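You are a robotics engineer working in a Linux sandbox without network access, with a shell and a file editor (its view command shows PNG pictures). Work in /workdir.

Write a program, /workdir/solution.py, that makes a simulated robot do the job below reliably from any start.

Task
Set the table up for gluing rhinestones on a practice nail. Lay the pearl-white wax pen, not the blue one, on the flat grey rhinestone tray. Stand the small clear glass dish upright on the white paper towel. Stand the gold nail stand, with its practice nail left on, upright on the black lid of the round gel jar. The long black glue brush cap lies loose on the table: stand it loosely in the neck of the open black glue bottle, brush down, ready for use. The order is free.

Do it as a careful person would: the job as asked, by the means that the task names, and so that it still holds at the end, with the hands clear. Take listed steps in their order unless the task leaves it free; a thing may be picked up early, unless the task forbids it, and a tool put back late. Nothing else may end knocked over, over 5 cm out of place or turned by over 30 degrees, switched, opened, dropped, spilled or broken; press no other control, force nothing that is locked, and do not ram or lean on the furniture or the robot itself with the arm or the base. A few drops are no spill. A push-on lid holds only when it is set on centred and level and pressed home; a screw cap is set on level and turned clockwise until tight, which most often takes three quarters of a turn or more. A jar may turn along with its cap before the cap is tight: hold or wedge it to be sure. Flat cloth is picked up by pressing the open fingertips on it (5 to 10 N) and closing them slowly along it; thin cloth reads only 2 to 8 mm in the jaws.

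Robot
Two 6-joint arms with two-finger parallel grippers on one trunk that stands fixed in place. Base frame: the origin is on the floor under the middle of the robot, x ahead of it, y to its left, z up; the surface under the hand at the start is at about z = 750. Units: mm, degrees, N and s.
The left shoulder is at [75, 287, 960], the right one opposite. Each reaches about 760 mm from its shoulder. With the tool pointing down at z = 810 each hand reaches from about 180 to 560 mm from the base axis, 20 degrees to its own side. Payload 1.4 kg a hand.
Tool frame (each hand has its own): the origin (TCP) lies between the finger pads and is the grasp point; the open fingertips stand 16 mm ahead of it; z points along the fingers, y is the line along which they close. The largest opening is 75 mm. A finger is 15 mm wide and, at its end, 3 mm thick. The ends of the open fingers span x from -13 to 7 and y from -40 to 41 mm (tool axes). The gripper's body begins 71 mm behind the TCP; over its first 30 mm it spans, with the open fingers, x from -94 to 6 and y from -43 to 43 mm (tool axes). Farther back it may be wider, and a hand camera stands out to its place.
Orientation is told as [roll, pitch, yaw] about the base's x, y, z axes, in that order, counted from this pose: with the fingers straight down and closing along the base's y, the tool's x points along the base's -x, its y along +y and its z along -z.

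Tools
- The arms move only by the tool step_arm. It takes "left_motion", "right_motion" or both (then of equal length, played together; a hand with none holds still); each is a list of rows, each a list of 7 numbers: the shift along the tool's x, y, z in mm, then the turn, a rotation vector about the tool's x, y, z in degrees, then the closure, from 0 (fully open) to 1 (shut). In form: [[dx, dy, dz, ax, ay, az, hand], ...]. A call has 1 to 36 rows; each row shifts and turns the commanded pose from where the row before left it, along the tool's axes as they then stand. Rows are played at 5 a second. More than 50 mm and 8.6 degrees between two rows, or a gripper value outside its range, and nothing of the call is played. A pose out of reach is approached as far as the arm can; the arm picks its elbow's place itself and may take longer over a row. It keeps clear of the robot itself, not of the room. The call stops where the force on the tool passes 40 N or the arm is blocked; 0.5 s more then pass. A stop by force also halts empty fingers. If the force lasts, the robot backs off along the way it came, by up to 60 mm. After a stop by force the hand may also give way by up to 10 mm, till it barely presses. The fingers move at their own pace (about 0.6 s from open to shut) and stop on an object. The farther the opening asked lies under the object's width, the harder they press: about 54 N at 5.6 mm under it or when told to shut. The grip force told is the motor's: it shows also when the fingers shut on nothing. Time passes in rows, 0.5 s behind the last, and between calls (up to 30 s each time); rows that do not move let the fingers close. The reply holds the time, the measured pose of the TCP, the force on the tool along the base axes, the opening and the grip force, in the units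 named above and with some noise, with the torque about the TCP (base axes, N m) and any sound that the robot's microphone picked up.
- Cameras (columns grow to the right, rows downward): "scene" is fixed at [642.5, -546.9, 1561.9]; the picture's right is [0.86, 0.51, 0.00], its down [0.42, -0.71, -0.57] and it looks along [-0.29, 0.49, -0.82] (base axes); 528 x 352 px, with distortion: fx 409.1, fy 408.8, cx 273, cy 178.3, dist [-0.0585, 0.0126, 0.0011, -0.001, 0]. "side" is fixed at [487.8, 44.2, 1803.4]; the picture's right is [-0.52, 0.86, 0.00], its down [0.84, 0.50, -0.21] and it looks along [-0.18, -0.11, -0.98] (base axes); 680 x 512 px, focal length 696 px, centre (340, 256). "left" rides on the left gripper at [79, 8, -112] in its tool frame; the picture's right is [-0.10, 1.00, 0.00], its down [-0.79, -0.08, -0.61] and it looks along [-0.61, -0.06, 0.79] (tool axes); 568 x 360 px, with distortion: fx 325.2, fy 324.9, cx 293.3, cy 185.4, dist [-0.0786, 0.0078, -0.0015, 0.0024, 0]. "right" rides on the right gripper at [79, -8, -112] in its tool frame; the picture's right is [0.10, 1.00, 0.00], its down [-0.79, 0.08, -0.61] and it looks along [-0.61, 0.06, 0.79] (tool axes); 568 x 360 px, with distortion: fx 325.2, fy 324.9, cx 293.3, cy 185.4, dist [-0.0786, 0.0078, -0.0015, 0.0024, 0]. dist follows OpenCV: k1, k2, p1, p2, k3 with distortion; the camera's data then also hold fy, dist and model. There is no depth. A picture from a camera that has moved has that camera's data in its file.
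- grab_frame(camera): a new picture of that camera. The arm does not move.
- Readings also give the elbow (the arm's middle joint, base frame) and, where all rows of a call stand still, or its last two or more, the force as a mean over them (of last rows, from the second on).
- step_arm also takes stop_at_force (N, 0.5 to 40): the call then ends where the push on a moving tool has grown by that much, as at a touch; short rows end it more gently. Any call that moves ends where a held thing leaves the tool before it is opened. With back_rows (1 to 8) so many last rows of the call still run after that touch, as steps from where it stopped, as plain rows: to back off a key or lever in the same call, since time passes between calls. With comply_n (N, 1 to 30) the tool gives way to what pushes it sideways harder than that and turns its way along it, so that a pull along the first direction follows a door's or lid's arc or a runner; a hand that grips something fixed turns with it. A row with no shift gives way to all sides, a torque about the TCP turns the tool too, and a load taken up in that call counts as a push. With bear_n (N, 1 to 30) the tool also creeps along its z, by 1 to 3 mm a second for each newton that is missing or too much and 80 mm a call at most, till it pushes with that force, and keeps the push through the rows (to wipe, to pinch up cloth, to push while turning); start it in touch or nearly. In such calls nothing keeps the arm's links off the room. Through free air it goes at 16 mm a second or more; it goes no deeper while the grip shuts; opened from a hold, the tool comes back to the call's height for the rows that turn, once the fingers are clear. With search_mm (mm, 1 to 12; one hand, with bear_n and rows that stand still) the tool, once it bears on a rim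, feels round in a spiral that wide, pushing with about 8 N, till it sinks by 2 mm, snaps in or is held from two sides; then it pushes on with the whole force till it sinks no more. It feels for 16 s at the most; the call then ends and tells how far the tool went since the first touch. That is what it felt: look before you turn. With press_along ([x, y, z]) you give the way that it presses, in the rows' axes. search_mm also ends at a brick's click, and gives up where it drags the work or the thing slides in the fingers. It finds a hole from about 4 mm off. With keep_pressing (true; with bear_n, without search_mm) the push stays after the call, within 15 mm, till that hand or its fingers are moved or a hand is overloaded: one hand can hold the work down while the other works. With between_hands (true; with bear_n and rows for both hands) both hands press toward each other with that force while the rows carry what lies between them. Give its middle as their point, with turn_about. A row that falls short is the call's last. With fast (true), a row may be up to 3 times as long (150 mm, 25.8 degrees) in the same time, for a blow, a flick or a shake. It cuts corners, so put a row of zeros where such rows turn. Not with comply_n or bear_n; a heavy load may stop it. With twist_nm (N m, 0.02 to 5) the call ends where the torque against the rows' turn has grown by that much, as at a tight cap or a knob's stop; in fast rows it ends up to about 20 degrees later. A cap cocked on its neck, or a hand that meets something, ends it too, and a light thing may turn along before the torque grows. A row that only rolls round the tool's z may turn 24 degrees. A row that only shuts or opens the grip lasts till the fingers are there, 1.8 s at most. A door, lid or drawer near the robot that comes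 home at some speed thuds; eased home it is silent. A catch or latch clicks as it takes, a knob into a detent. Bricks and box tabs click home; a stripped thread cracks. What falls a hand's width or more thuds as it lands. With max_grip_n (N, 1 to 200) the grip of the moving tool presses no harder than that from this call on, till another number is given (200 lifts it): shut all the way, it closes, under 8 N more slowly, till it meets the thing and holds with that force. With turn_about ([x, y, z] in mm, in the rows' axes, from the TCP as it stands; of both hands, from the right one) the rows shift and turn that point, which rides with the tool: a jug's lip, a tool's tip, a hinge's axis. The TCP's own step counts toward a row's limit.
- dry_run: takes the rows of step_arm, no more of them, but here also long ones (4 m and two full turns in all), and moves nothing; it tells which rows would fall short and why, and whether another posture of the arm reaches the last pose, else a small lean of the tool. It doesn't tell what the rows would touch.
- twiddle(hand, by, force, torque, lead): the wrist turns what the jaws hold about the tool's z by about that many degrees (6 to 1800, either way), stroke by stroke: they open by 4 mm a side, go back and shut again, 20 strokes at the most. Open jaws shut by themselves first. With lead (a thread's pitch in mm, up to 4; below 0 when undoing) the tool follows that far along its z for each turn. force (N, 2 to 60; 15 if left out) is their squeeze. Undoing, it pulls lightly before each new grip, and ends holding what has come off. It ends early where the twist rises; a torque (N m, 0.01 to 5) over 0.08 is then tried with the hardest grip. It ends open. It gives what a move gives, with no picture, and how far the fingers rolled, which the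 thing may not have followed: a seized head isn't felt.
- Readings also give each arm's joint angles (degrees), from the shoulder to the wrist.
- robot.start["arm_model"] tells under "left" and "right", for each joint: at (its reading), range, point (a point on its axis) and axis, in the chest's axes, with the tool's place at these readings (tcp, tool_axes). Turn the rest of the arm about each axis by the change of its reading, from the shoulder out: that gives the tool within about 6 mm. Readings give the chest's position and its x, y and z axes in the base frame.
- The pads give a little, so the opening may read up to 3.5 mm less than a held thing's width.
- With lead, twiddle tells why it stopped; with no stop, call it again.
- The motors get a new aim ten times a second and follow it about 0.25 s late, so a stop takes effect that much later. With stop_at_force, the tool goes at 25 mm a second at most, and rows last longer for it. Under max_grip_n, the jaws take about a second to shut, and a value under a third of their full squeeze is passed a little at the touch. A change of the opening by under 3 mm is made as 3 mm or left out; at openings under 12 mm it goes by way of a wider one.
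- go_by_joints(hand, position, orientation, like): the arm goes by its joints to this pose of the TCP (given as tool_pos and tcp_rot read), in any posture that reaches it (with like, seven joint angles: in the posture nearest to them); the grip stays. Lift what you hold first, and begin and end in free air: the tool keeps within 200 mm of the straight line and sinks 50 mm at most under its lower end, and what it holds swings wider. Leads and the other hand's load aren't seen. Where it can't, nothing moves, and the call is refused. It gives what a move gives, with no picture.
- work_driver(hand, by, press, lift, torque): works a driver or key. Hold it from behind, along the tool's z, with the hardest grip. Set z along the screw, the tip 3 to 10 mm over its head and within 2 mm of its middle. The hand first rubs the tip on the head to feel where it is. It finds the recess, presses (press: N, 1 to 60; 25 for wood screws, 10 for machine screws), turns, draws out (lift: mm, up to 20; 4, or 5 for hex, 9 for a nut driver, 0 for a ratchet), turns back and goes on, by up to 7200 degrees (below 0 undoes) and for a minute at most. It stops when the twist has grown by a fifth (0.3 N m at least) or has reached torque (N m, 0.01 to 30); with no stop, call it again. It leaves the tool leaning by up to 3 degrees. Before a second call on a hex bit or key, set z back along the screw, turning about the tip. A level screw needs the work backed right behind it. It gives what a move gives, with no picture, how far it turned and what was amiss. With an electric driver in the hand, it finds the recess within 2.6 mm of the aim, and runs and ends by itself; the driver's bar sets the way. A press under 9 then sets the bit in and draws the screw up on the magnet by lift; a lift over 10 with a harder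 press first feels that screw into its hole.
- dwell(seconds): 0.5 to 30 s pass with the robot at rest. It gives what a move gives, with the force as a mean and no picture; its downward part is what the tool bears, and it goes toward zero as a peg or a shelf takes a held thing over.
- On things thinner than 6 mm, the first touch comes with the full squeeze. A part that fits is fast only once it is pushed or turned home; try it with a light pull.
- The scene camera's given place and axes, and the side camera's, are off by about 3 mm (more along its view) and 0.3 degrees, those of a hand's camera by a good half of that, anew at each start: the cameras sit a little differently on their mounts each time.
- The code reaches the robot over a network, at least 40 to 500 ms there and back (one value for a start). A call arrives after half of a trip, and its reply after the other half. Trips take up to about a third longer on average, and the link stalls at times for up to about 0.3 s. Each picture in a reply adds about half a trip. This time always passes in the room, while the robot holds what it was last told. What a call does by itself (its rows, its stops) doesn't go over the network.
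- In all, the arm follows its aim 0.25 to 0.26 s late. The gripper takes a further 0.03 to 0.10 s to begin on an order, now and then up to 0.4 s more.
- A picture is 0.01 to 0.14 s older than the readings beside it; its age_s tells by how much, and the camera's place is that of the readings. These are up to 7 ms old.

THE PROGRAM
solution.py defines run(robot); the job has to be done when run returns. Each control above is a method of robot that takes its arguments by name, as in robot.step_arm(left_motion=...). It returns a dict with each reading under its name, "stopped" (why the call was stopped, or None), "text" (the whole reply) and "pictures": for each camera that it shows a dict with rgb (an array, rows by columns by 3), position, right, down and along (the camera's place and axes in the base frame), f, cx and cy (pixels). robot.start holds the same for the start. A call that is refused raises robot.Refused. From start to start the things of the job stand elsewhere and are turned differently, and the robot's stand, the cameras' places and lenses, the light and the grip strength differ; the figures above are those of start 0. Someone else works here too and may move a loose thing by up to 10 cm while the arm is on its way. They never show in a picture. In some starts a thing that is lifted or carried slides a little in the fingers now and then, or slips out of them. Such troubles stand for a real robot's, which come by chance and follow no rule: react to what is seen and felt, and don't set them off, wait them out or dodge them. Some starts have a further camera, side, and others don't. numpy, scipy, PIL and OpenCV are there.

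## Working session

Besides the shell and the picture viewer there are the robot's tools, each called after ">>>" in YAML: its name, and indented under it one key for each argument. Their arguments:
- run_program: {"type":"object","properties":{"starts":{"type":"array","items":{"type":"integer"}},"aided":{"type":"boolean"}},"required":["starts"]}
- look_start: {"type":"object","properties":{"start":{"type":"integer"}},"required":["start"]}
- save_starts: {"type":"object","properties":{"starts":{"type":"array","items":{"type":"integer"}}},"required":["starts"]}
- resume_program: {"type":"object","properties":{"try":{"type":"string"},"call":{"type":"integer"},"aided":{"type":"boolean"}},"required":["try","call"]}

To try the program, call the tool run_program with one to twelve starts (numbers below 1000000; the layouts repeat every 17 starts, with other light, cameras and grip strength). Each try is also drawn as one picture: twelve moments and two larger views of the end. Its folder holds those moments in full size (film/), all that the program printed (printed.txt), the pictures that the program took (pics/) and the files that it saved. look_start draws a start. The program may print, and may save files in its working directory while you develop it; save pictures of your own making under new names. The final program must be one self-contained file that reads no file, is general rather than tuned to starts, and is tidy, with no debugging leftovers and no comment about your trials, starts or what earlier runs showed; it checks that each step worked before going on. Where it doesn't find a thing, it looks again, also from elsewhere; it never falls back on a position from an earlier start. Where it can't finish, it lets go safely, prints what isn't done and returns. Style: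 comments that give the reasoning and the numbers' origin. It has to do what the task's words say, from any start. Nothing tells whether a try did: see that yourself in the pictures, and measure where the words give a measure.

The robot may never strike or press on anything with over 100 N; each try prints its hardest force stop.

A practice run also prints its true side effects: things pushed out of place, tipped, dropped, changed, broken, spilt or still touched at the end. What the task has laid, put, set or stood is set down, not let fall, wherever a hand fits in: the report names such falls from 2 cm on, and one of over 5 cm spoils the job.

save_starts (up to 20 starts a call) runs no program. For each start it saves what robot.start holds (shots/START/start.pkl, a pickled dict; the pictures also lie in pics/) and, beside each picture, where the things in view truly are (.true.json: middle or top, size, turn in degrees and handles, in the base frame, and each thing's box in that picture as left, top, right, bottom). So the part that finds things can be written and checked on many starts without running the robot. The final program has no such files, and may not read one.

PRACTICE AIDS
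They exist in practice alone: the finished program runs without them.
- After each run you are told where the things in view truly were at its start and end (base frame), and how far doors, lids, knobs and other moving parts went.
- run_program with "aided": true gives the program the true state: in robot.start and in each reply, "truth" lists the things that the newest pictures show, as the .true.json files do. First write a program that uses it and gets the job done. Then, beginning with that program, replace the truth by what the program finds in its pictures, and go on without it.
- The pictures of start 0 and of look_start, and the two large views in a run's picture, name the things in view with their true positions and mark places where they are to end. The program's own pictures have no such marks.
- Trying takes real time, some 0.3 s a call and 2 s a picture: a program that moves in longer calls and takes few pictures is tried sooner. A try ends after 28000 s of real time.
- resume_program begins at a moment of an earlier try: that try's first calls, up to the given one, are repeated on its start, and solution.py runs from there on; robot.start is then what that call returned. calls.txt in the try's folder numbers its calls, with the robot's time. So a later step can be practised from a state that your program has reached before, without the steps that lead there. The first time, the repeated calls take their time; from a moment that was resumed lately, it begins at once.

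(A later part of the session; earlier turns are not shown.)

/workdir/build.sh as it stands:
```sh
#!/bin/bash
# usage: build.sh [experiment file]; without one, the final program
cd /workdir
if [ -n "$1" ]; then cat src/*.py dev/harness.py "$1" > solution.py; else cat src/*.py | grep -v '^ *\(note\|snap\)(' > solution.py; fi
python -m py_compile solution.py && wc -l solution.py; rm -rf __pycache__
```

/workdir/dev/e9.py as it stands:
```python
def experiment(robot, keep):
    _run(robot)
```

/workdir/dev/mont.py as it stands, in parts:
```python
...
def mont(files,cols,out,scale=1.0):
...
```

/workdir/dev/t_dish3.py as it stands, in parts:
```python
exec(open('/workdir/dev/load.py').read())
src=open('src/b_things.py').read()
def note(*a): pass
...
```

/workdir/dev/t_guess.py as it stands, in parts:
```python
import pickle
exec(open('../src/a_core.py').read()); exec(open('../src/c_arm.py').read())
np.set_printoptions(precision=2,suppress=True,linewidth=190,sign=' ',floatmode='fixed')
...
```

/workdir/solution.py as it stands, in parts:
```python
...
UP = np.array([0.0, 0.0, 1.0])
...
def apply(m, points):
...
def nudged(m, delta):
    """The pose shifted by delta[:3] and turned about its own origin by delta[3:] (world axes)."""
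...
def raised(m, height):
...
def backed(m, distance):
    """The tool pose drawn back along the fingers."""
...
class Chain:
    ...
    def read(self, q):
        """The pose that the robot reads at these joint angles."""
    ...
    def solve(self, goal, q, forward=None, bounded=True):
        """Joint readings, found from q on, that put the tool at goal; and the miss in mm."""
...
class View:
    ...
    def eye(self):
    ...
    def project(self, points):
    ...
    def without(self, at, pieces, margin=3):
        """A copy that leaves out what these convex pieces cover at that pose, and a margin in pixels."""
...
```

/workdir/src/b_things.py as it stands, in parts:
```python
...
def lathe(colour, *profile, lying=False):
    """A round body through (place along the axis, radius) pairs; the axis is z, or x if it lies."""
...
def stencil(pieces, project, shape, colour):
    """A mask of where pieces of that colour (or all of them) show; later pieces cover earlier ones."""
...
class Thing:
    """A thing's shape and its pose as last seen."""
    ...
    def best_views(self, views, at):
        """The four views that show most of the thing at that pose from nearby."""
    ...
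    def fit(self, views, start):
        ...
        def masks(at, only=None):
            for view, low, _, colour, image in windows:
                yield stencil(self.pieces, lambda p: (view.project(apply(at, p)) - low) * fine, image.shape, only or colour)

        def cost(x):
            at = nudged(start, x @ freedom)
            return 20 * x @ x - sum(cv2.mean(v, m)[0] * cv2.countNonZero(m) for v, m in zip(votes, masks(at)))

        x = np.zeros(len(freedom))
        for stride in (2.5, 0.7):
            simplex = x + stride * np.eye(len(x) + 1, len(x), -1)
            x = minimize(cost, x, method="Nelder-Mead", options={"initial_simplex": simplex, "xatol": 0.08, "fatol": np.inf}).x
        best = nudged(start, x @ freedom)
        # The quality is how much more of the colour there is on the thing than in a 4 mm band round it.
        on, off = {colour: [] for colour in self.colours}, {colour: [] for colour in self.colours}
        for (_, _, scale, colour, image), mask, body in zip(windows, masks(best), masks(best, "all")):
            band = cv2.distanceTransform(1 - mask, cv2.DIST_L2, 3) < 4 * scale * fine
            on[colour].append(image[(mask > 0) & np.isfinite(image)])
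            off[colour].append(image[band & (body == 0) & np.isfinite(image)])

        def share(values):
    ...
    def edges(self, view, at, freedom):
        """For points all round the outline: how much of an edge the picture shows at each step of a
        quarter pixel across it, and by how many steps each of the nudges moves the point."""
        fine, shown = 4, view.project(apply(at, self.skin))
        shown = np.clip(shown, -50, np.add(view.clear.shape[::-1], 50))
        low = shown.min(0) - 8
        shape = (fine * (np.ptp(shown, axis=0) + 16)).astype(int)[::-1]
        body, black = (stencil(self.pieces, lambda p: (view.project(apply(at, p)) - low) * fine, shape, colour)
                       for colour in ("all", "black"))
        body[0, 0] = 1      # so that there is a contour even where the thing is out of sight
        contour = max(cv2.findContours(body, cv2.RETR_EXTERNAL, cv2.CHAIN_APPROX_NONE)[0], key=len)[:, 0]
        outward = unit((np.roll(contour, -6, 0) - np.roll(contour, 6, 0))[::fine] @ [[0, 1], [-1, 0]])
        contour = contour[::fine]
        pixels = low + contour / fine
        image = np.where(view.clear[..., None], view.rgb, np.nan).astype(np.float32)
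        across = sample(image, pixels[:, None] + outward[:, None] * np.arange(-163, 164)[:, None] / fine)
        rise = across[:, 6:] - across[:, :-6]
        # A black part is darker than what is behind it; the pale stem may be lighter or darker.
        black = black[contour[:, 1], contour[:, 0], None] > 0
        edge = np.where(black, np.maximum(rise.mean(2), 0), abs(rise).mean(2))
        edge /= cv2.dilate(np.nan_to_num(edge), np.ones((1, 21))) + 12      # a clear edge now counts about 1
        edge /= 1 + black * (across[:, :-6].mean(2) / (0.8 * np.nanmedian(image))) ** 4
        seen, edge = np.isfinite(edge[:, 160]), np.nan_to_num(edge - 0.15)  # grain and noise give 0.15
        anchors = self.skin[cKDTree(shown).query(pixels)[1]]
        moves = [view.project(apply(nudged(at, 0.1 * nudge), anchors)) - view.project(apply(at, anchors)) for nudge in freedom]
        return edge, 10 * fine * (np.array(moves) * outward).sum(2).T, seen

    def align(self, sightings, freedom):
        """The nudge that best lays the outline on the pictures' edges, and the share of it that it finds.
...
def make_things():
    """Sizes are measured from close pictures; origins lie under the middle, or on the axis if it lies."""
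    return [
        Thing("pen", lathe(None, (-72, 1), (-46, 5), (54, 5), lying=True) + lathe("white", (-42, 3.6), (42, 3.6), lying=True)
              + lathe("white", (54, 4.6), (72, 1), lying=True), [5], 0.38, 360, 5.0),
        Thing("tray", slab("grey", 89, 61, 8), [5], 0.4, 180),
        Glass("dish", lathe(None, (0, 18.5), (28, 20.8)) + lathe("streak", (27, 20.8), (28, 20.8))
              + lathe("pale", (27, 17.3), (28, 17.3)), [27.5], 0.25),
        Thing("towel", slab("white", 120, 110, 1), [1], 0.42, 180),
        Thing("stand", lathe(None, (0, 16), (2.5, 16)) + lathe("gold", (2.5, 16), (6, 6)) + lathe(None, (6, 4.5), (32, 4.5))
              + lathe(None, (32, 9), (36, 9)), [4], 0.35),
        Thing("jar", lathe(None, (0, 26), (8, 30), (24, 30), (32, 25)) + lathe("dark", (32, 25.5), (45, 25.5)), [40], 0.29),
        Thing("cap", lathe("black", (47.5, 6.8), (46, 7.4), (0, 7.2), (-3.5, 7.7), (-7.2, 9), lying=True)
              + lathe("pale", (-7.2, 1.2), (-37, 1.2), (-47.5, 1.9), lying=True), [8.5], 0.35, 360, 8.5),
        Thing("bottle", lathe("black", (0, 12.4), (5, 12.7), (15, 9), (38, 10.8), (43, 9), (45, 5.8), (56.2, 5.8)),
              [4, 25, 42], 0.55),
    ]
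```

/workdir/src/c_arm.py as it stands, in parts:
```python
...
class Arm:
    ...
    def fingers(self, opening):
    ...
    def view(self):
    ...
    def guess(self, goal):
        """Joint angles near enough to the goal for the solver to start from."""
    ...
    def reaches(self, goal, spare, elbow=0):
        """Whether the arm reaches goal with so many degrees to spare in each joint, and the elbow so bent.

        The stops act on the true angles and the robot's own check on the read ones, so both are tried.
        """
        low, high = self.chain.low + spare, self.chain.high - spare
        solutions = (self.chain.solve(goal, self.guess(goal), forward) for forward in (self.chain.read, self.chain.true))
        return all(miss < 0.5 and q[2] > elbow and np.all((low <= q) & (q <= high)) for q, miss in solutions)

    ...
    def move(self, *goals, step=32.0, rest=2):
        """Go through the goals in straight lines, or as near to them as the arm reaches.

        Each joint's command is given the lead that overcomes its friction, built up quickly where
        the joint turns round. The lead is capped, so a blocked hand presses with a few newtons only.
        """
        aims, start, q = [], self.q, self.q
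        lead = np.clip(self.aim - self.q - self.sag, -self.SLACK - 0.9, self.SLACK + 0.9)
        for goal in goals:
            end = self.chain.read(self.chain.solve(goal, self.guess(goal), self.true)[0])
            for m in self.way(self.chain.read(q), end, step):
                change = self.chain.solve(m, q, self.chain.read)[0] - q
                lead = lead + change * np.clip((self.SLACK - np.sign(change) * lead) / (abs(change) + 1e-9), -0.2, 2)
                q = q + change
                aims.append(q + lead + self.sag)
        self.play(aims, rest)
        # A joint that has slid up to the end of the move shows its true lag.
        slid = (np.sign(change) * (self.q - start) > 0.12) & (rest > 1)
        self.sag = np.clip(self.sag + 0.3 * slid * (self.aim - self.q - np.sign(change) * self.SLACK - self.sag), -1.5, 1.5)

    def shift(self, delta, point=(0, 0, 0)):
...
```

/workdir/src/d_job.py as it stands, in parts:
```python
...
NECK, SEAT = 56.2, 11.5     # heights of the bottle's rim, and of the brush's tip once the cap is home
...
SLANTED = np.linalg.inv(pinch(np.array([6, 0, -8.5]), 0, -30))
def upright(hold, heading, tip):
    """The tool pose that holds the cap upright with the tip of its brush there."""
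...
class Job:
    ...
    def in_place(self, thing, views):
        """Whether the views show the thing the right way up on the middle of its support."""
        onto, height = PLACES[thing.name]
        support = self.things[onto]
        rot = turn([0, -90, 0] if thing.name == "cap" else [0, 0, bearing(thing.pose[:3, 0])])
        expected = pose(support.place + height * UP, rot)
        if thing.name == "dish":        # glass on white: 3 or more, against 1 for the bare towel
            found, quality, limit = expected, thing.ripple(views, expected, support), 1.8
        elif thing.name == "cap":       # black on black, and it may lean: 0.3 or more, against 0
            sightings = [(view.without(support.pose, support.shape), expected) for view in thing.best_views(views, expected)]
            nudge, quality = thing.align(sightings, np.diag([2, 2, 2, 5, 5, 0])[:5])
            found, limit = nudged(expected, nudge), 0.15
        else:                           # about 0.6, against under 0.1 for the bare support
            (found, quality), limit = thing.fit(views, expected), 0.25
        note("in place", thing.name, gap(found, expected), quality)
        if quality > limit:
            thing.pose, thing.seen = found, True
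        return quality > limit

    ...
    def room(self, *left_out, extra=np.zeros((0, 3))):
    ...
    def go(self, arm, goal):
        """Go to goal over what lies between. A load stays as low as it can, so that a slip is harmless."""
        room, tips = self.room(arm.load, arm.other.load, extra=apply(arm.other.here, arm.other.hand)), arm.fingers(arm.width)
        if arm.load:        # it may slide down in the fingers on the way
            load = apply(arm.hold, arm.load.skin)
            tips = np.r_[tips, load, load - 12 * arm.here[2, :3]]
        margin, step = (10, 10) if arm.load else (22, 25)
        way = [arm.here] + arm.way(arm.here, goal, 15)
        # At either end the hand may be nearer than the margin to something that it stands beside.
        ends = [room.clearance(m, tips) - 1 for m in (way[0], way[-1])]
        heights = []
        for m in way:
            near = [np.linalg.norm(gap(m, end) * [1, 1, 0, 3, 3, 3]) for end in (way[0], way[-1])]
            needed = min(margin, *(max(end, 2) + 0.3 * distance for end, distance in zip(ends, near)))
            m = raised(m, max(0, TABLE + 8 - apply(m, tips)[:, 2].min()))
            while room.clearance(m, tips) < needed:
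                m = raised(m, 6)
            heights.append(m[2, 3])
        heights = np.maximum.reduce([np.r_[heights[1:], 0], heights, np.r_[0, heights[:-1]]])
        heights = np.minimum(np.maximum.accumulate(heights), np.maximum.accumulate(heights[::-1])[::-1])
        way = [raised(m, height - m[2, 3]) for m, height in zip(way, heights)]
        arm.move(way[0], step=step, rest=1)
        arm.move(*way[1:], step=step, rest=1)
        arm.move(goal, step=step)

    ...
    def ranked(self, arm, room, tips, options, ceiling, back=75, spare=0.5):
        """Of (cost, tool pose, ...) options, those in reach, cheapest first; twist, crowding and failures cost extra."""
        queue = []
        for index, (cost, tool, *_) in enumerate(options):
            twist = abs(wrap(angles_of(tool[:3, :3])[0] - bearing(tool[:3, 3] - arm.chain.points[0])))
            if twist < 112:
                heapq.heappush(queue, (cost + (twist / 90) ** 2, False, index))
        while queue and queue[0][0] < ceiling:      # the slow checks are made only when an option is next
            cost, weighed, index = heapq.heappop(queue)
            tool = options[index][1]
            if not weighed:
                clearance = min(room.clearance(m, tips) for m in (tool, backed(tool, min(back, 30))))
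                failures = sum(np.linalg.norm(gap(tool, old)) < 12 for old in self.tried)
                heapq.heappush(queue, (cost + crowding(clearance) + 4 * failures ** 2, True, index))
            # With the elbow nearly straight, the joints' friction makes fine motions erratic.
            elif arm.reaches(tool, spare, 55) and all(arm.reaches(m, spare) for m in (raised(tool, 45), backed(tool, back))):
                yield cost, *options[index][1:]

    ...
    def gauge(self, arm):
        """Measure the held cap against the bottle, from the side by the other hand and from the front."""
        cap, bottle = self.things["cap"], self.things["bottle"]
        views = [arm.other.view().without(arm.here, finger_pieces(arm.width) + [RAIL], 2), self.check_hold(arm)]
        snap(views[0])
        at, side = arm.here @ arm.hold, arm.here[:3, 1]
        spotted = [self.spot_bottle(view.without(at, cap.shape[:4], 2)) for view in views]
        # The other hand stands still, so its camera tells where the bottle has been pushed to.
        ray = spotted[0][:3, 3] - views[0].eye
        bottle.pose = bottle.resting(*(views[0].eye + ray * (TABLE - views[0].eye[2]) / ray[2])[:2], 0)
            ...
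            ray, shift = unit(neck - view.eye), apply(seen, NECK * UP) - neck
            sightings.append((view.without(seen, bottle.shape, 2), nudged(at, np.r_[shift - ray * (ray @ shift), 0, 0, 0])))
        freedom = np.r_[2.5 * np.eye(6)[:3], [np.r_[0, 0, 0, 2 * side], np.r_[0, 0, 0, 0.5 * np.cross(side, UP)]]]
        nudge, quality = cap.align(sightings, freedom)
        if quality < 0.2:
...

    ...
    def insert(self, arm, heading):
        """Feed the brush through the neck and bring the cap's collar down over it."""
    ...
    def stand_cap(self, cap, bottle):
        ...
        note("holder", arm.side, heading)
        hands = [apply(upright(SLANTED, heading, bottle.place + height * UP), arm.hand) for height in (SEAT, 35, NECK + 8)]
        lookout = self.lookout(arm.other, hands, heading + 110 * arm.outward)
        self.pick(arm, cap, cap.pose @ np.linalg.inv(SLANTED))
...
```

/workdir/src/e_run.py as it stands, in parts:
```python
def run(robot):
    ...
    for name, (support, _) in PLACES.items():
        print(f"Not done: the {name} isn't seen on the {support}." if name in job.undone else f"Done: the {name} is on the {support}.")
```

```bash
cd /workdir && python - <<'EOF'
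def edit(f,*pairs):
    s=open(f).read()
    for old,new in pairs:
        assert s.count(old)==1,(f,old,s.count(old)); s=s.replace(old,new)
    open(f,'w').write(s)
edit('src/b_things.py',
('''                yield stencil(self.pieces, lambda p: (view.project(apply(at, p)) - low) * fine, image.shape, only or colour)
''','''                yield stencil(self.pieces, lambda p: (view.project(apply(at, p)) - low) * fine,
                              image.shape, only or colour)
'''),
('''            simplex = x + stride * np.eye(len(x) + 1, len(x), -1)
            x = minimize(cost, x, method="Nelder-Mead", options={"initial_simplex": simplex, "xatol": 0.08, "fatol": np.inf}).x
''','''            options = {"initial_simplex": x + stride * np.eye(len(x) + 1, len(x), -1), "xatol": 0.08, "fatol": np.inf}
            x = minimize(cost, x, method="Nelder-Mead", options=options).x
'''),
('''        moves = [view.project(apply(nudged(at, 0.1 * nudge), anchors)) - view.project(apply(at, anchors)) for nudge in freedom]
        return edge, 10 * fine * (np.array(moves) * outward).sum(2).T, seen
''','''        moved = np.array([view.project(apply(nudged(at, 0.1 * nudge), anchors)) for nudge in freedom])
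        return edge, 10 * fine * ((moved - view.project(apply(at, anchors))) * outward).sum(2).T, seen
'''),
('''        Thing("pen", lathe(None, (-72, 1), (-46, 5), (54, 5), lying=True) + lathe("white", (-42, 3.6), (42, 3.6), lying=True)
''','''        Thing("pen", lathe(None, (-72, 1), (-46, 5), (54, 5), lying=True)
              + lathe("white", (-42, 3.6), (42, 3.6), lying=True)
'''),
('''lathe("gold", (2.5, 16), (6, 6)) + lathe(None, (6, 4.5), (32, 4.5))
              + lathe(None, (32, 9), (36, 9)), [4], 0.35),''','''lathe("gold", (2.5, 16), (6, 6))
              + lathe(None, (6, 4.5), (32, 4.5)) + lathe(None, (32, 9), (36, 9)), [4], 0.35),'''),
('''lathe("dark", (32, 25.5), (45, 25.5)), [40], 0.29),''','''lathe("dark", (32, 25.5), (45, 25.5)),
              [40], 0.29),'''))
edit('src/c_arm.py',
('''        solutions = (self.chain.solve(goal, self.guess(goal), forward) for forward in (self.chain.read, self.chain.true))
''','''        solutions = (self.chain.solve(goal, self.guess(goal), model) for model in (self.chain.read, self.chain.true))
'''),
('''        self.sag = np.clip(self.sag + 0.3 * slid * (self.aim - self.q - np.sign(change) * self.SLACK - self.sag), -1.5, 1.5)
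''','''        lag = self.aim - self.q - np.sign(change) * self.SLACK
        self.sag = np.clip(self.sag + 0.3 * slid * (lag - self.sag), -1.5, 1.5)
'''))
edit('src/d_job.py',
('''            sightings = [(view.without(support.pose, support.shape), expected) for view in thing.best_views(views, expected)]
            nudge, quality = thing.align(sightings, np.diag([2, 2, 2, 5, 5, 0])[:5])
''','''            views = [view.without(support.pose, support.shape) for view in thing.best_views(views, expected)]
            nudge, quality = thing.align([(view, expected) for view in views], np.diag([2, 2, 2, 5, 5, 0])[:5])
'''),
('''        room, tips = self.room(arm.load, arm.other.load, extra=apply(arm.other.here, arm.other.hand)), arm.fingers(arm.width)
''','''        room = self.room(arm.load, arm.other.load, extra=apply(arm.other.here, arm.other.hand))
        tips = arm.fingers(arm.width)
'''),
('''those in reach, cheapest first; twist, crowding and failures cost extra."""''','''those in reach, cheapest first.

        A twisted wrist, little room and earlier failures there all add to the cost.
        """'''),
('''            elif arm.reaches(tool, spare, 55) and all(arm.reaches(m, spare) for m in (raised(tool, 45), backed(tool, back))):
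''','''            elif (arm.reaches(tool, spare, 55) and arm.reaches(raised(tool, 45), spare)
                  and arm.reaches(backed(tool, back), spare)):
'''),
('''            sightings.append((view.without(seen, bottle.shape, 2), nudged(at, np.r_[shift - ray * (ray @ shift), 0, 0, 0])))
''','''            shift -= ray * (ray @ shift)
            sightings.append((view.without(seen, bottle.shape, 2), nudged(at, np.r_[shift, 0, 0, 0])))
'''),
('''        hands = [apply(upright(SLANTED, heading, bottle.place + height * UP), arm.hand) for height in (SEAT, 35, NECK + 8)]
''','''        hands = [apply(upright(SLANTED, heading, bottle.place + tip * UP), arm.hand) for tip in (SEAT, 35, NECK + 8)]
'''))
edit('src/e_run.py',
('''        print(f"Not done: the {name} isn't seen on the {support}." if name in job.undone else f"Done: the {name} is on the {support}.")
''','''        if name in job.undone:
            print(f"Not done: the {name} isn't seen on the {support}.")
        else:
            print(f"Done: the {name} is on the {support}.")
'''))
EOF
./build.sh && awk 'length>120' solution.py | wc -l; rm -rf /tmp/src_ctx7; cp -r src /tmp/src_ctx7; cp solution.py /tmp/final_v1.py
```

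```text
1476 solution.py
0
```

>>> run_program:
  starts: [1000,1001,1002,1003,1004,1005]

```text
start 1000: the program ran to its end; ended at 1640 s after 897 calls; force stops 0; side effects: none; picture: runs/020_start1000/film.png
truly, at the start (base frame, mm): pearl wax pen middle [310.0, 23.0, 755.0], turned 56.0 degrees; rhinestone tray middle [380.0, 170.0, 754.0], turned 90.0 degrees; dappen dish middle [396.0, 252.0, 764.0], turned 6.0 degrees; paper towel middle [519.0, 160.0, 751.0], its own corners [[556.0, 231.0, 750.0], [556.0, 231.0, 751.0], [591.0, 127.0, 751.0], [591.0, 127.0, 750.0]], 53% lying open; gold nail stand middle [450.0, -320.0, 768.0], turned 90.0 degrees; gel jar lid middle [496.0, -184.0, 789.0], turned 90.0 degrees; glue brush cap middle [417.0, -20.0, 759.0], turned 90.0 degrees; nail glue bottle middle [492.0, -72.0, 778.0], turned 63.0 degrees; primer brush cap middle [383.0, -225.0, 787.0], turned 98.0 degrees; nail drill handpiece middle [315.0, 247.0, 766.0], turned 90.0 degrees; handpiece cradle middle [315.0, 250.0, 761.0], turned 90.0 degrees; primer bottle middle [383.0, -225.0, 774.0], turned 98.0 degrees; cotton swab middle [336.0, -229.0, 752.0], turned -168.0 degrees; liner brush middle [424.0, -169.0, 755.0], turned 23.0 degrees; blue wax pen middle [383.0, -244.0, 756.0], turned -173.0 degrees; sanding band middle [315.0, 331.0, 766.0], turned to -0.0 degrees (shut 0.0, open 360.0)
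truly, at the end (base frame, mm): pearl wax pen middle [377.0, 172.0, 763.0], turned 96.0 degrees; rhinestone tray middle [380.0, 170.0, 754.0], turned 90.0 degrees; dappen dish middle [517.0, 158.0, 765.0], turned 22.0 degrees; paper towel middle [519.0, 160.0, 751.0], its own corners [[556.0, 231.0, 750.0], [556.0, 231.0, 751.0], [591.0, 127.0, 751.0], [591.0, 127.0, 750.0]], 53% lying open; gold nail stand middle [499.0, -186.0, 813.0], turned 75.0 degrees; gel jar lid middle [496.0, -184.0, 789.0], turned 90.0 degrees; glue brush cap middle [498.0, -79.0, 814.0], turned 55.0 degrees; nail glue bottle middle [496.0, -76.0, 778.0], turned 65.0 degrees; direction slider middle [353.0, -440.0, 825.0], slid to 0.0 (shut 0.0, open 14.0); sanding band middle [315.0, 331.0, 766.0], turned to -0.0 degrees (shut 0.0, open 360.0); nail drill handpiece middle [315.0, 247.0, 766.0], turned 90.0 degrees; drill power switch middle [393.0, -432.0, 822.0], turned to -13.0 degrees (shut -13.0, open 13.0); handpiece cradle middle [315.0, 250.0, 761.0], turned 90.0 degrees; cherry brush cap middle [415.0, 385.0, 789.0], turned 76.0 degrees; primer brush cap middle [383.0, -225.0, 787.0], turned 98.0 degrees; cotton swab middle [336.0, -229.0, 752.0], turned -168.0 degrees
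truly, parts that move: sanding band turns from 0 (shut) to 360 (open) degrees: -0 at the start, -0 to -0 on the way, -0 at the end; direction slider slides from 0 (shut) to 14 (open) mm: 0 at the start, 0 to 0 on the way, 0 at the end; drill power switch turns from -13 (shut) to 13 (open) degrees: -13 at the start, -13 to -13 on the way, -13 at the end; speed dial turns from 0 (shut) to 270 (open) degrees: 0 at the start, 0 to 0 on the way, 0 at the end; rhinestone box lid turns from 0 (shut) to 115 (open) degrees: -0 at the start, -0 to -0 on the way, -0 at the end
Done: the pen is on the tray.
Done: the dish is on the towel.
Done: the stand is on the jar.
Done: the cap is on the bottle.

start 1001: the program ran to its end; ended at 1024 s after 628 calls; force stops 0; side effects: none; picture: runs/020_start1001/film.png
truly, at the start (base frame, mm): pearl wax pen middle [400.0, 101.0, 755.0], turned -159.0 degrees; rhinestone tray middle [452.0, 215.0, 754.0], turned 84.0 degrees; dappen dish middle [439.0, 365.0, 764.0], turned 149.0 degrees; paper towel middle [569.0, 210.0, 751.0], its own corners [[606.0, 281.0, 750.0], [606.0, 281.0, 751.0], [641.0, 177.0, 751.0], [641.0, 177.0, 750.0]], 53% lying open; gold nail stand middle [500.0, -270.0, 768.0], turned 90.0 degrees; gel jar lid middle [546.0, -134.0, 789.0], turned 90.0 degrees; glue brush cap middle [467.0, 30.0, 759.0], turned 90.0 degrees; nail glue bottle middle [547.0, -30.0, 778.0], turned -74.0 degrees; primer brush cap middle [433.0, -175.0, 787.0], turned 98.0 degrees; cotton swab middle [386.0, -179.0, 752.0], turned -168.0 degrees; primer bottle middle [433.0, -175.0, 774.0], turned 98.0 degrees; blue wax pen middle [433.0, -194.0, 756.0], turned -173.0 degrees; liner brush middle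 [474.0, -119.0, 755.0], turned 23.0 degrees; coiled cord middle [305.0, -89.0, 678.0]; nail drill handpiece middle [365.0, 297.0, 766.0], turned 90.0 degrees; handpiece cradle middle [365.0, 300.0, 761.0], turned 90.0 degrees
truly, at the end (base frame, mm): pearl wax pen middle [452.0, 219.0, 763.0], turned 83.0 degrees; rhinestone tray middle [452.0, 215.0, 754.0], turned 84.0 degrees; dappen dish middle [570.0, 207.0, 765.0], turned -74.0 degrees; paper towel middle [569.0, 210.0, 751.0], its own corners [[606.0, 281.0, 750.0], [606.0, 281.0, 751.0], [641.0, 177.0, 751.0], [641.0, 177.0, 750.0]], 53% lying open; gold nail stand middle [553.0, -139.0, 813.0], turned 78.0 degrees; gel jar lid middle [546.0, -134.0, 789.0], turned 90.0 degrees; glue brush cap middle [545.0, -30.0, 810.0], turned 121.0 degrees; nail glue bottle middle [545.0, -30.0, 778.0], turned -74.0 degrees; direction slider middle [403.0, -390.0, 825.0], slid to 0.0 (shut 0.0, open 14.0); nail drill handpiece middle [365.0, 297.0, 766.0], turned 90.0 degrees; sanding band middle [365.0, 381.0, 766.0], turned to -0.0 degrees (shut 0.0, open 360.0); handpiece cradle middle [365.0, 300.0, 761.0], turned 90.0 degrees; drill power switch middle [443.0, -382.0, 822.0], turned to -13.0 degrees (shut -13.0, open 13.0); speed dial middle [442.0, -441.0, 826.0], turned to 0.0 degrees (shut 0.0, open 270.0); nail drill control box middle [425.0, -420.0, 785.0], turned 90.0 degrees; cherry brush cap middle [465.0, 435.0, 789.0], turned 76.0 degrees
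truly, parts that move: sanding band turns from 0 (shut) to 360 (open) degrees: -0 at the start, -0 to -0 on the way, -0 at the end; direction slider slides from 0 (shut) to 14 (open) mm: 0 at the start, 0 to 0 on the way, 0 at the end; drill power switch turns from -13 (shut) to 13 (open) degrees: -13 at the start, -13 to -13 on the way, -13 at the end; speed dial turns from 0 (shut) to 270 (open) degrees: 0 at the start, 0 to 0 on the way, 0 at the end; rhinestone box lid turns from 0 (shut) to 115 (open) degrees: -0 at the start, -0 to -0 on the way, -0 at the end
Done: the pen is on the tray.
Done: the dish is on the towel.
Done: the stand is on the jar.
Done: the cap is on the bottle.

start 1002: the program ran to its end; ended at 942 s after 582 calls; force stops 0; side effects: none; picture: runs/020_start1002/film.png
truly, at the start (base frame, mm): pearl wax pen middle [412.0, 48.0, 755.0], turned 171.0 degrees; rhinestone tray middle [396.0, 159.0, 754.0], turned -69.0 degrees; dappen dish middle [431.0, 302.0, 764.0], turned -161.0 degrees; paper towel middle [519.0, 160.0, 751.0], its own corners [[556.0, 231.0, 750.0], [556.0, 231.0, 751.0], [591.0, 127.0, 751.0], [591.0, 127.0, 750.0]], 53% lying open; gold nail stand middle [450.0, -320.0, 768.0], turned 90.0 degrees; gel jar lid middle [496.0, -184.0, 789.0], turned 90.0 degrees; glue brush cap middle [417.0, -20.0, 759.0], turned 90.0 degrees; nail glue bottle middle [496.0, -74.0, 778.0], turned 53.0 degrees; nail drill handpiece middle [315.0, 247.0, 766.0], turned 90.0 degrees; handpiece cradle middle [315.0, 250.0, 761.0], turned 90.0 degrees; primer brush cap middle [383.0, -225.0, 787.0], turned 98.0 degrees; sanding band middle [315.0, 331.0, 766.0], turned to -0.0 degrees (shut 0.0, open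 360.0); cotton swab middle [336.0, -229.0, 752.0], turned -168.0 degrees; primer bottle middle [383.0, -225.0, 774.0], turned 98.0 degrees; liner brush middle [424.0, -169.0, 755.0], turned 23.0 degrees; blue wax pen middle [383.0, -244.0, 756.0], turned -173.0 degrees
truly, at the end (base frame, mm): pearl wax pen middle [395.0, 162.0, 763.0], turned 112.0 degrees; rhinestone tray middle [396.0, 159.0, 754.0], turned -69.0 degrees; dappen dish middle [518.0, 158.0, 765.0], turned 158.0 degrees; paper towel middle [519.0, 160.0, 751.0], its own corners [[556.0, 231.0, 750.0], [556.0, 231.0, 751.0], [591.0, 127.0, 751.0], [591.0, 127.0, 750.0]], 53% lying open; gold nail stand middle [498.0, -183.0, 813.0], turned 75.0 degrees; gel jar lid middle [496.0, -184.0, 789.0], turned 90.0 degrees; glue brush cap middle [494.0, -72.0, 810.0], turned 52.0 degrees; nail glue bottle middle [494.0, -72.0, 778.0], turned 53.0 degrees; direction slider middle [353.0, -440.0, 825.0], slid to 0.0 (shut 0.0, open 14.0); nail drill handpiece middle [315.0, 247.0, 766.0], turned 90.0 degrees; drill power switch middle [393.0, -432.0, 822.0], turned to -13.0 degrees (shut -13.0, open 13.0); handpiece cradle middle [315.0, 250.0, 761.0], turned 90.0 degrees; primer brush cap middle [383.0, -225.0, 787.0], turned 98.0 degrees; cherry brush cap middle [415.0, 385.0, 789.0], turned 76.0 degrees; cotton swab middle [336.0, -229.0, 752.0], turned -168.0 degrees; primer bottle middle [383.0, -225.0, 774.0], turned 98.0 degrees
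truly, parts that move: sanding band turns from 0 (shut) to 360 (open) degrees: -0 at the start, -0 to -0 on the way, -0 at the end; direction slider slides from 0 (shut) to 14 (open) mm: 0 at the start, 0 to 0 on the way, 0 at the end; drill power switch turns from -13 (shut) to 13 (open) degrees: -13 at the start, -13 to -13 on the way, -13 at the end; speed dial turns from 0 (shut) to 270 (open) degrees: 0 at the start, 0 to 0 on the way, 0 at the end; rhinestone box lid turns from 0 (shut) to 115 (open) degrees: -0 at the start, -0 to -0 on the way, -0 at the end
Done: the pen is on the tray.
Done: the dish is on the towel.
Done: the stand is on the jar.
Done: the cap is on the bottle.

start 1003: the program ran to its end; ended at 964 s after 576 calls; force stops 0; side effects: none; picture: runs/020_start1003/film.png
truly, at the start (base frame, mm): pearl wax pen middle [299.0, -76.0, 755.0], turned -68.0 degrees; rhinestone tray middle [399.0, 86.0, 754.0], turned -100.0 degrees; dappen dish middle [353.0, 312.0, 764.0], turned -31.0 degrees; paper towel middle [519.0, 111.0, 751.0], its own corners [[556.0, 181.0, 750.0], [556.0, 181.0, 751.0], [591.0, 77.0, 751.0], [591.0, 77.0, 750.0]], 53% lying open; gold nail stand middle [450.0, -370.0, 768.0], turned 90.0 degrees; gel jar lid middle [496.0, -234.0, 789.0], turned 90.0 degrees; glue brush cap middle [418.0, -70.0, 759.0], turned 90.0 degrees; nail glue bottle middle [497.0, -60.0, 778.0], turned 126.0 degrees; primer brush cap middle [383.0, -275.0, 787.0], turned 98.0 degrees; nail drill handpiece middle [315.0, 197.0, 766.0], turned 90.0 degrees; primer bottle middle [383.0, -275.0, 774.0], turned 98.0 degrees; handpiece cradle middle [315.0, 200.0, 761.0], turned 90.0 degrees; liner brush middle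 [424.0, -219.0, 755.0], turned 23.0 degrees; cotton swab middle [336.0, -279.0, 752.0], turned -168.0 degrees; blue wax pen middle [383.0, -294.0, 756.0], turned -173.0 degrees; sanding band middle [315.0, 281.0, 766.0], turned to -0.0 degrees (shut 0.0, open 360.0)
truly, at the end (base frame, mm): pearl wax pen middle [399.0, 83.0, 763.0], turned -100.0 degrees; rhinestone tray middle [399.0, 86.0, 754.0], turned -100.0 degrees; dappen dish middle [518.0, 107.0, 765.0], turned -72.0 degrees; paper towel middle [519.0, 111.0, 751.0], its own corners [[556.0, 181.0, 750.0], [556.0, 181.0, 751.0], [591.0, 77.0, 751.0], [591.0, 77.0, 750.0]], 53% lying open; gold nail stand middle [498.0, -234.0, 813.0], turned 75.0 degrees; gel jar lid middle [496.0, -234.0, 789.0], turned 90.0 degrees; glue brush cap middle [496.0, -59.0, 810.0], turned 154.0 degrees; nail glue bottle middle [496.0, -59.0, 778.0], turned 126.0 degrees; sanding band middle [315.0, 281.0, 766.0], turned to -0.0 degrees (shut 0.0, open 360.0); primer brush cap middle [383.0, -275.0, 787.0], turned 98.0 degrees; cherry brush cap middle [415.0, 335.0, 789.0], turned 76.0 degrees; direction slider middle [353.0, -490.0, 825.0], slid to 0.0 (shut 0.0, open 14.0); cotton swab middle [336.0, -279.0, 752.0], turned -168.0 degrees; primer bottle middle [383.0, -275.0, 774.0], turned 98.0 degrees; rose brush cap middle [423.0, 385.0, 789.0], turned 84.0 degrees; nail drill handpiece middle [315.0, 197.0, 766.0], turned 90.0 degrees
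truly, parts that move: sanding band turns from 0 (shut) to 360 (open) degrees: -0 at the start, -0 to -0 on the way, -0 at the end; direction slider slides from 0 (shut) to 14 (open) mm: 0 at the start, 0 to 0 on the way, 0 at the end; drill power switch turns from -13 (shut) to 13 (open) degrees: -13 at the start, -13 to -13 on the way, -13 at the end; speed dial turns from 0 (shut) to 270 (open) degrees: 0 at the start, 0 to 0 on the way, 0 at the end; rhinestone box lid turns from 0 (shut) to 115 (open) degrees: -0 at the start, -0 to -0 on the way, -0 at the end
Done: the pen is on the tray.
Done: the dish is on the towel.
Done: the stand is on the jar.
Done: the cap is on the bottle.

start 1004: the program ran to its end; ended at 1024 s after 592 calls; force stops 0; side effects: none; picture: runs/020_start1004/film.png
truly, at the start (base frame, mm): pearl wax pen middle [238.0, 8.0, 755.0], turned -101.0 degrees; rhinestone tray middle [339.0, 161.0, 754.0], turned -92.0 degrees; dappen dish middle [375.0, 293.0, 764.0], turned -48.0 degrees; paper towel middle [469.0, 160.0, 751.0], its own corners [[506.0, 231.0, 750.0], [506.0, 231.0, 751.0], [541.0, 127.0, 751.0], [541.0, 127.0, 750.0]], 53% lying open; gold nail stand middle [400.0, -320.0, 768.0], turned 90.0 degrees; gel jar lid middle [446.0, -184.0, 789.0], turned 90.0 degrees; glue brush cap middle [367.0, -20.0, 759.0], turned 90.0 degrees; nail glue bottle middle [428.0, -69.0, 778.0], turned 18.0 degrees; primer brush cap middle [333.0, -225.0, 787.0], turned 98.0 degrees; primer bottle middle [333.0, -225.0, 774.0], turned 98.0 degrees; large clear rhinestone middle [331.0, 188.0, 755.0], turned -55.0 degrees; liner brush middle [374.0, -169.0, 755.0], turned 23.0 degrees; nail drill handpiece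 middle [265.0, 247.0, 766.0], turned 90.0 degrees; cotton swab middle [286.0, -229.0, 752.0], turned -168.0 degrees; blue wax pen middle [333.0, -244.0, 756.0], turned -173.0 degrees; builder gel jar middle [446.0, -184.0, 770.0], turned 90.0 degrees
truly, at the end (base frame, mm): pearl wax pen middle [340.0, 161.0, 763.0], turned -91.0 degrees; rhinestone tray middle [340.0, 160.0, 754.0], turned -92.0 degrees; dappen dish middle [467.0, 158.0, 765.0], turned -149.0 degrees; paper towel middle [469.0, 160.0, 751.0], its own corners [[506.0, 231.0, 750.0], [506.0, 231.0, 751.0], [541.0, 127.0, 751.0], [541.0, 127.0, 750.0]], 53% lying open; gold nail stand middle [448.0, -185.0, 813.0], turned 75.0 degrees; gel jar lid middle [446.0, -184.0, 789.0], turned 90.0 degrees; glue brush cap middle [428.0, -70.0, 810.0], turned 53.0 degrees; nail glue bottle middle [428.0, -70.0, 778.0], turned 18.0 degrees; direction slider middle [303.0, -440.0, 825.0], slid to 0.0 (shut 0.0, open 14.0); drill power switch middle [343.0, -432.0, 822.0], turned to -13.0 degrees (shut -13.0, open 13.0); sanding band middle [265.0, 331.0, 766.0], turned to -0.0 degrees (shut 0.0, open 360.0); cherry brush cap middle [365.0, 385.0, 789.0], turned 76.0 degrees; primer brush cap middle [333.0, -225.0, 787.0], turned 98.0 degrees; nail drill handpiece middle [265.0, 247.0, 766.0], turned 90.0 degrees; handpiece cradle middle [265.0, 250.0, 761.0], turned 90.0 degrees; rose brush cap middle [373.0, 435.0, 789.0], turned 84.0 degrees
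truly, parts that move: sanding band turns from 0 (shut) to 360 (open) degrees: -0 at the start, -0 to -0 on the way, -0 at the end; direction slider slides from 0 (shut) to 14 (open) mm: 0 at the start, 0 to 0 on the way, 0 at the end; drill power switch turns from -13 (shut) to 13 (open) degrees: -13 at the start, -13 to -13 on the way, -13 at the end; speed dial turns from 0 (shut) to 270 (open) degrees: 0 at the start, 0 to 0 on the way, 0 at the end; rhinestone box lid turns from 0 (shut) to 115 (open) degrees: -0 at the start, -0 to -0 on the way, -0 at the end
Done: the pen is on the tray.
Done: the dish is on the towel.
Done: the stand is on the jar.
Done: the cap is on the bottle.

start 1005: the program ran to its end; ended at 967 s after 573 calls; force stops 0; side effects: none; picture: runs/020_start1005/film.png
truly, at the start (base frame, mm): pearl wax pen middle [343.0, 60.0, 755.0], turned 13.0 degrees; rhinestone tray middle [380.0, 170.0, 754.0], turned 90.0 degrees; dappen dish middle [424.0, 299.0, 764.0], turned -122.0 degrees; paper towel middle [519.0, 161.0, 751.0], its own corners [[556.0, 231.0, 750.0], [556.0, 231.0, 751.0], [591.0, 127.0, 751.0], [591.0, 127.0, 750.0]], 53% lying open; gold nail stand middle [450.0, -320.0, 768.0], turned 90.0 degrees; gel jar lid middle [496.0, -184.0, 789.0], turned 90.0 degrees; glue brush cap middle [418.0, -20.0, 759.0], turned 90.0 degrees; nail glue bottle middle [359.0, -73.0, 778.0], turned -55.0 degrees; primer brush cap middle [383.0, -225.0, 787.0], turned 98.0 degrees; nail drill handpiece middle [315.0, 247.0, 766.0], turned 90.0 degrees; cotton swab middle [336.0, -229.0, 752.0], turned -168.0 degrees; primer bottle middle [383.0, -225.0, 774.0], turned 98.0 degrees; handpiece cradle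 middle [315.0, 250.0, 761.0], turned 90.0 degrees; liner brush middle [424.0, -169.0, 755.0], turned 23.0 degrees; blue wax pen middle [383.0, -244.0, 756.0], turned -173.0 degrees; coiled cord middle [255.0, -139.0, 678.0]
truly, at the end (base frame, mm): pearl wax pen middle [381.0, 171.0, 763.0], turned -90.0 degrees; rhinestone tray middle [381.0, 170.0, 754.0], turned 90.0 degrees; dappen dish middle [517.0, 160.0, 765.0], turned 152.0 degrees; paper towel middle [519.0, 160.0, 751.0], its own corners [[556.0, 231.0, 750.0], [556.0, 231.0, 751.0], [591.0, 127.0, 751.0], [591.0, 127.0, 750.0]], 53% lying open; gold nail stand middle [499.0, -183.0, 813.0], turned 75.0 degrees; gel jar lid middle [496.0, -184.0, 789.0], turned 90.0 degrees; glue brush cap middle [359.0, -73.0, 810.0], turned 23.0 degrees; nail glue bottle middle [359.0, -73.0, 778.0], turned -55.0 degrees; direction slider middle [353.0, -440.0, 825.0], slid to 0.0 (shut 0.0, open 14.0); sanding band middle [315.0, 331.0, 766.0], turned to -0.0 degrees (shut 0.0, open 360.0); nail drill handpiece middle [315.0, 247.0, 766.0], turned 90.0 degrees; drill power switch middle [394.0, -432.0, 822.0], turned to -13.0 degrees (shut -13.0, open 13.0); handpiece cradle middle [315.0, 250.0, 761.0], turned 90.0 degrees; primer brush cap middle [383.0, -225.0, 787.0], turned 98.0 degrees; cherry brush cap middle [415.0, 385.0, 789.0], turned 76.0 degrees; cotton swab middle [336.0, -229.0, 752.0], turned -168.0 degrees
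truly, parts that move: sanding band turns from 0 (shut) to 360 (open) degrees: -0 at the start, -0 to -0 on the way, -0 at the end; direction slider slides from 0 (shut) to 14 (open) mm: 0 at the start, 0 to 0 on the way, 0 at the end; drill power switch turns from -13 (shut) to 13 (open) degrees: -13 at the start, -13 to -13 on the way, -13 at the end; speed dial turns from 0 (shut) to 270 (open) degrees: 0 at the start, 0 to 0 on the way, 0 at the end; rhinestone box lid turns from 0 (shut) to 115 (open) degrees: -0 at the start, -0 to -0 on the way, -0 at the end
Done: the pen is on the tray.
Done: the dish is on the towel.
Done: the stand is on the jar.
Done: the cap is on the bottle.
```

```bash
cd /workdir && ls runs/020_start1000 runs/020_start1000/film | tr '\n' ' '; ls runs/020_start1000/pics | grep -c png; ls runs/020_start1000/pics | grep png | tail -24 | tr '\n' ' '; tail -3 runs/020_start1000/calls.txt | cut -c1-200
```

```text
runs/020_start1000: calls.txt film film.png pics printed.txt solution.py  runs/020_start1000/film: 00_0s.png 01_48s.png 02_81s.png 03_169s.png 04_267s.png 05_376s.png 06_578s.png 07_753s.png 08_937s.png 09_1160s.png 10_1359s.png 11_1640s.png 308
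868_right.png 869_left.png 874_right.png 875_left.png 877_right.png 878_left.png 906_left.png 909_left.png 912_left.png 915_left.png 918_left.png 921_left.png 924_left.png 927_left.png 930_left.png 934_right.png 938_right.png 941_right.png 944_right.png 947_right.png 950_right.png 953_right.png 956_right.png 959_right.png 895 1635.8 s step_arm
896 1636.3 s grab_frame
897 1640.0 s step_arm
```

```bash
cd /workdir && python - <<'EOF'
import cv2,glob,sys,json,numpy as np
sys.path.insert(0,'dev'); from mont import mont
F=sorted(glob.glob('runs/020_start1000/pics/*.png')); n=lambda f:int(f.split('/')[-1].split('_')[0])
F=[f for f in F if 420<n(f)<880]; R=[f for f in F if 'right' in f]; L=[f for f in F if 'left' in f]; print(len(R),len(L),[n(f) for f in L][:12])
ims=[]
for S in (L,R):
    for f in [S[i] for i in np.linspace(len(S)-98,len(S)-1,8).astype(int)]:
        im=cv2.imread(f); im=im[60:260,190:390].copy(); cv2.putText(im,f.split('/')[-1][:-4],(2,12),0,0.45,(0,255,255)); ims.append(im)
mont(ims,8,'v/a.png',1.0)
EOF
```

```text
101 97 [491, 494, 506, 517, 527, 530, 539, 546, 550, 553, 556, 559]
```

View /workdir/v/a.png

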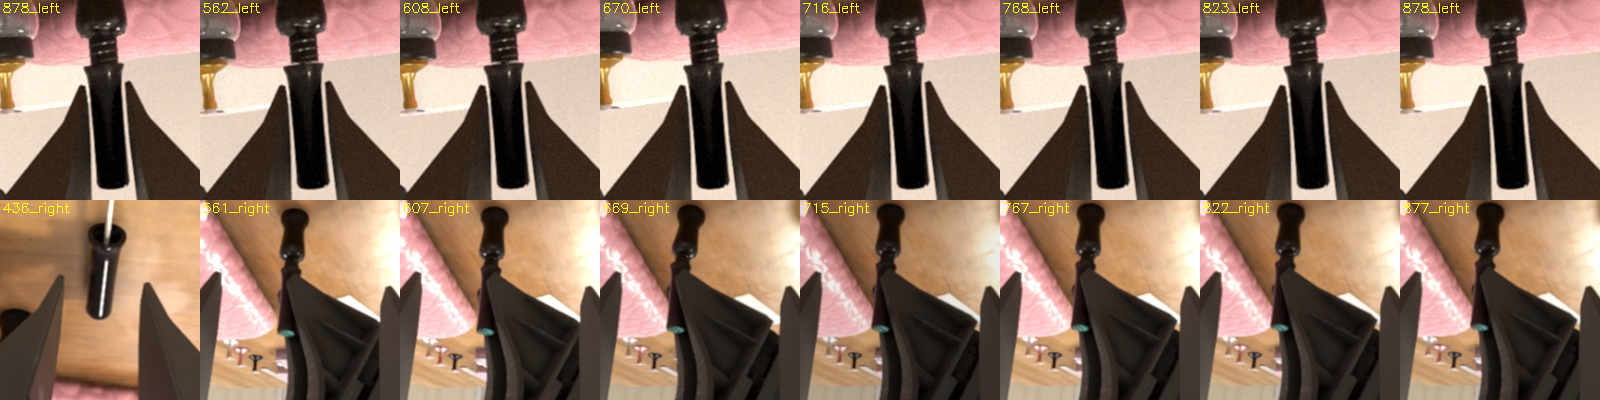

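```bash
cd /workdir && ./build.sh dev/e9.py
```

```text
1535 solution.py
```

>>> run_program:
  starts: [1000,1001]
  aided: true

```text
start 1000: the program ran to its end; ended at 1367 s after 665 calls; force stops 0; side effects: none; picture: runs/021_start1000/film.png
truly, at the start (base frame, mm): pearl wax pen middle [310.0, 23.0, 755.0], turned 56.0 degrees; rhinestone tray middle [380.0, 170.0, 754.0], turned 90.0 degrees; dappen dish middle [396.0, 252.0, 764.0], turned 6.0 degrees; paper towel middle [519.0, 160.0, 751.0], its own corners [[556.0, 231.0, 750.0], [556.0, 231.0, 751.0], [591.0, 127.0, 751.0], [591.0, 127.0, 750.0]], 53% lying open; gold nail stand middle [450.0, -320.0, 768.0], turned 90.0 degrees; gel jar lid middle [496.0, -184.0, 789.0], turned 90.0 degrees; glue brush cap middle [417.0, -20.0, 759.0], turned 90.0 degrees; nail glue bottle middle [492.0, -72.0, 778.0], turned 63.0 degrees; primer brush cap middle [383.0, -225.0, 787.0], turned 98.0 degrees; nail drill handpiece middle [315.0, 247.0, 766.0], turned 90.0 degrees; handpiece cradle middle [315.0, 250.0, 761.0], turned 90.0 degrees; primer bottle middle [383.0, -225.0, 774.0], turned 98.0 degrees; cotton swab middle [336.0, -229.0, 752.0], turned -168.0 degrees; liner brush middle [424.0, -169.0, 755.0], turned 23.0 degrees; blue wax pen middle [383.0, -244.0, 756.0], turned -173.0 degrees; sanding band middle [315.0, 331.0, 766.0], turned to -0.0 degrees (shut 0.0, open 360.0)
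truly, at the end (base frame, mm): pearl wax pen middle [378.0, 172.0, 763.0], turned 96.0 degrees; rhinestone tray middle [380.0, 170.0, 754.0], turned 90.0 degrees; dappen dish middle [517.0, 160.0, 765.0], turned 10.0 degrees; paper towel middle [519.0, 160.0, 751.0], its own corners [[556.0, 231.0, 750.0], [556.0, 231.0, 751.0], [591.0, 127.0, 751.0], [591.0, 127.0, 750.0]], 54% lying open; gold nail stand middle [497.0, -186.0, 813.0], turned 75.0 degrees; gel jar lid middle [496.0, -184.0, 789.0], turned 90.0 degrees; glue brush cap middle [492.0, -71.0, 810.0], turned 54.0 degrees; nail glue bottle middle [492.0, -71.0, 778.0], turned 63.0 degrees; direction slider middle [353.0, -440.0, 825.0], slid to 0.0 (shut 0.0, open 14.0); sanding band middle [315.0, 331.0, 766.0], turned to -0.0 degrees (shut 0.0, open 360.0); drill power switch middle [393.0, -432.0, 822.0], turned to -13.0 degrees (shut -13.0, open 13.0); nail drill handpiece middle [315.0, 247.0, 766.0], turned 90.0 degrees; handpiece cradle middle [315.0, 250.0, 761.0], turned 90.0 degrees; primer brush cap middle [383.0, -225.0, 787.0], turned 98.0 degrees; cherry brush cap middle [415.0, 385.0, 789.0], turned 76.0 degrees; cotton swab middle [336.0, -229.0, 752.0], turned -168.0 degrees
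truly, parts that move: sanding band turns from 0 (shut) to 360 (open) degrees: -0 at the start, -0 to -0 on the way, -0 at the end; direction slider slides from 0 (shut) to 14 (open) mm: 0 at the start, 0 to 0 on the way, 0 at the end; drill power switch turns from -13 (shut) to 13 (open) degrees: -13 at the start, -13 to -13 on the way, -13 at the end; speed dial turns from 0 (shut) to 270 (open) degrees: 0 at the start, 0 to 0 on the way, 0 at the end; rhinestone box lid turns from 0 (shut) to 115 (open) degrees: -0 at the start, -0 to -0 on the way, -0 at the end
Setback: the pen is nowhere to be seen.
Done: the pen is on the tray.
Done: the dish is on the towel.
Done: the stand is on the jar.
Done: the cap is on the bottle.
real 1224 cpu 181 calls 665

start 1001: the program ran to its end; ended at 1197 s after 698 calls; force stops 0; side effects: none; picture: runs/021_start1001/film.png
truly, at the start (base frame, mm): pearl wax pen middle [400.0, 101.0, 755.0], turned -159.0 degrees; rhinestone tray middle [452.0, 215.0, 754.0], turned 84.0 degrees; dappen dish middle [439.0, 365.0, 764.0], turned 149.0 degrees; paper towel middle [569.0, 210.0, 751.0], its own corners [[606.0, 281.0, 750.0], [606.0, 281.0, 751.0], [641.0, 177.0, 751.0], [641.0, 177.0, 750.0]], 53% lying open; gold nail stand middle [500.0, -270.0, 768.0], turned 90.0 degrees; gel jar lid middle [546.0, -134.0, 789.0], turned 90.0 degrees; glue brush cap middle [467.0, 30.0, 759.0], turned 90.0 degrees; nail glue bottle middle [547.0, -30.0, 778.0], turned -74.0 degrees; primer brush cap middle [433.0, -175.0, 787.0], turned 98.0 degrees; cotton swab middle [386.0, -179.0, 752.0], turned -168.0 degrees; primer bottle middle [433.0, -175.0, 774.0], turned 98.0 degrees; blue wax pen middle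 [433.0, -194.0, 756.0], turned -173.0 degrees; liner brush middle [474.0, -119.0, 755.0], turned 23.0 degrees; coiled cord middle [305.0, -89.0, 678.0]; nail drill handpiece middle [365.0, 297.0, 766.0], turned 90.0 degrees; handpiece cradle middle [365.0, 300.0, 761.0], turned 90.0 degrees
truly, at the end (base frame, mm): pearl wax pen middle [450.0, 220.0, 763.0], turned 83.0 degrees; rhinestone tray middle [452.0, 215.0, 754.0], turned 84.0 degrees; dappen dish middle [569.0, 208.0, 765.0], turned -73.0 degrees; paper towel middle [569.0, 210.0, 751.0], its own corners [[606.0, 281.0, 750.0], [606.0, 281.0, 751.0], [641.0, 177.0, 751.0], [641.0, 177.0, 750.0]], 53% lying open; gold nail stand middle [549.0, -136.0, 813.0], turned 66.0 degrees; gel jar lid middle [546.0, -134.0, 789.0], turned 90.0 degrees; glue brush cap middle [547.0, -30.0, 810.0], turned 170.0 degrees; nail glue bottle middle [547.0, -30.0, 778.0], turned -74.0 degrees; direction slider middle [403.0, -390.0, 825.0], slid to 0.0 (shut 0.0, open 14.0); nail drill handpiece middle [365.0, 297.0, 766.0], turned 90.0 degrees; sanding band middle [365.0, 381.0, 766.0], turned to -0.0 degrees (shut 0.0, open 360.0); handpiece cradle middle [365.0, 300.0, 761.0], turned 90.0 degrees; drill power switch middle [443.0, -382.0, 822.0], turned to -13.0 degrees (shut -13.0, open 13.0); speed dial middle [442.0, -441.0, 826.0], turned to 0.0 degrees (shut 0.0, open 270.0); nail drill control box middle [425.0, -420.0, 785.0], turned 90.0 degrees; cherry brush cap middle [465.0, 435.0, 789.0], turned 76.0 degrees
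truly, parts that move: sanding band turns from 0 (shut) to 360 (open) degrees: -0 at the start, -0 to -0 on the way, -0 at the end; direction slider slides from 0 (shut) to 14 (open) mm: 0 at the start, 0 to 0 on the way, 0 at the end; drill power switch turns from -13 (shut) to 13 (open) degrees: -13 at the start, -13 to -13 on the way, -13 at the end; speed dial turns from 0 (shut) to 270 (open) degrees: 0 at the start, 0 to 0 on the way, 0 at the end; rhinestone box lid turns from 0 (shut) to 115 (open) degrees: -0 at the start, -0 to -0 on the way, -0 at the end
Setback: the cap doesn't show between the fingers as it should.
Done: the pen is on the tray.
Done: the dish is on the towel.
Done: the stand is on the jar.
Done: the cap is on the bottle.
real 1153 cpu 174 calls 698
```

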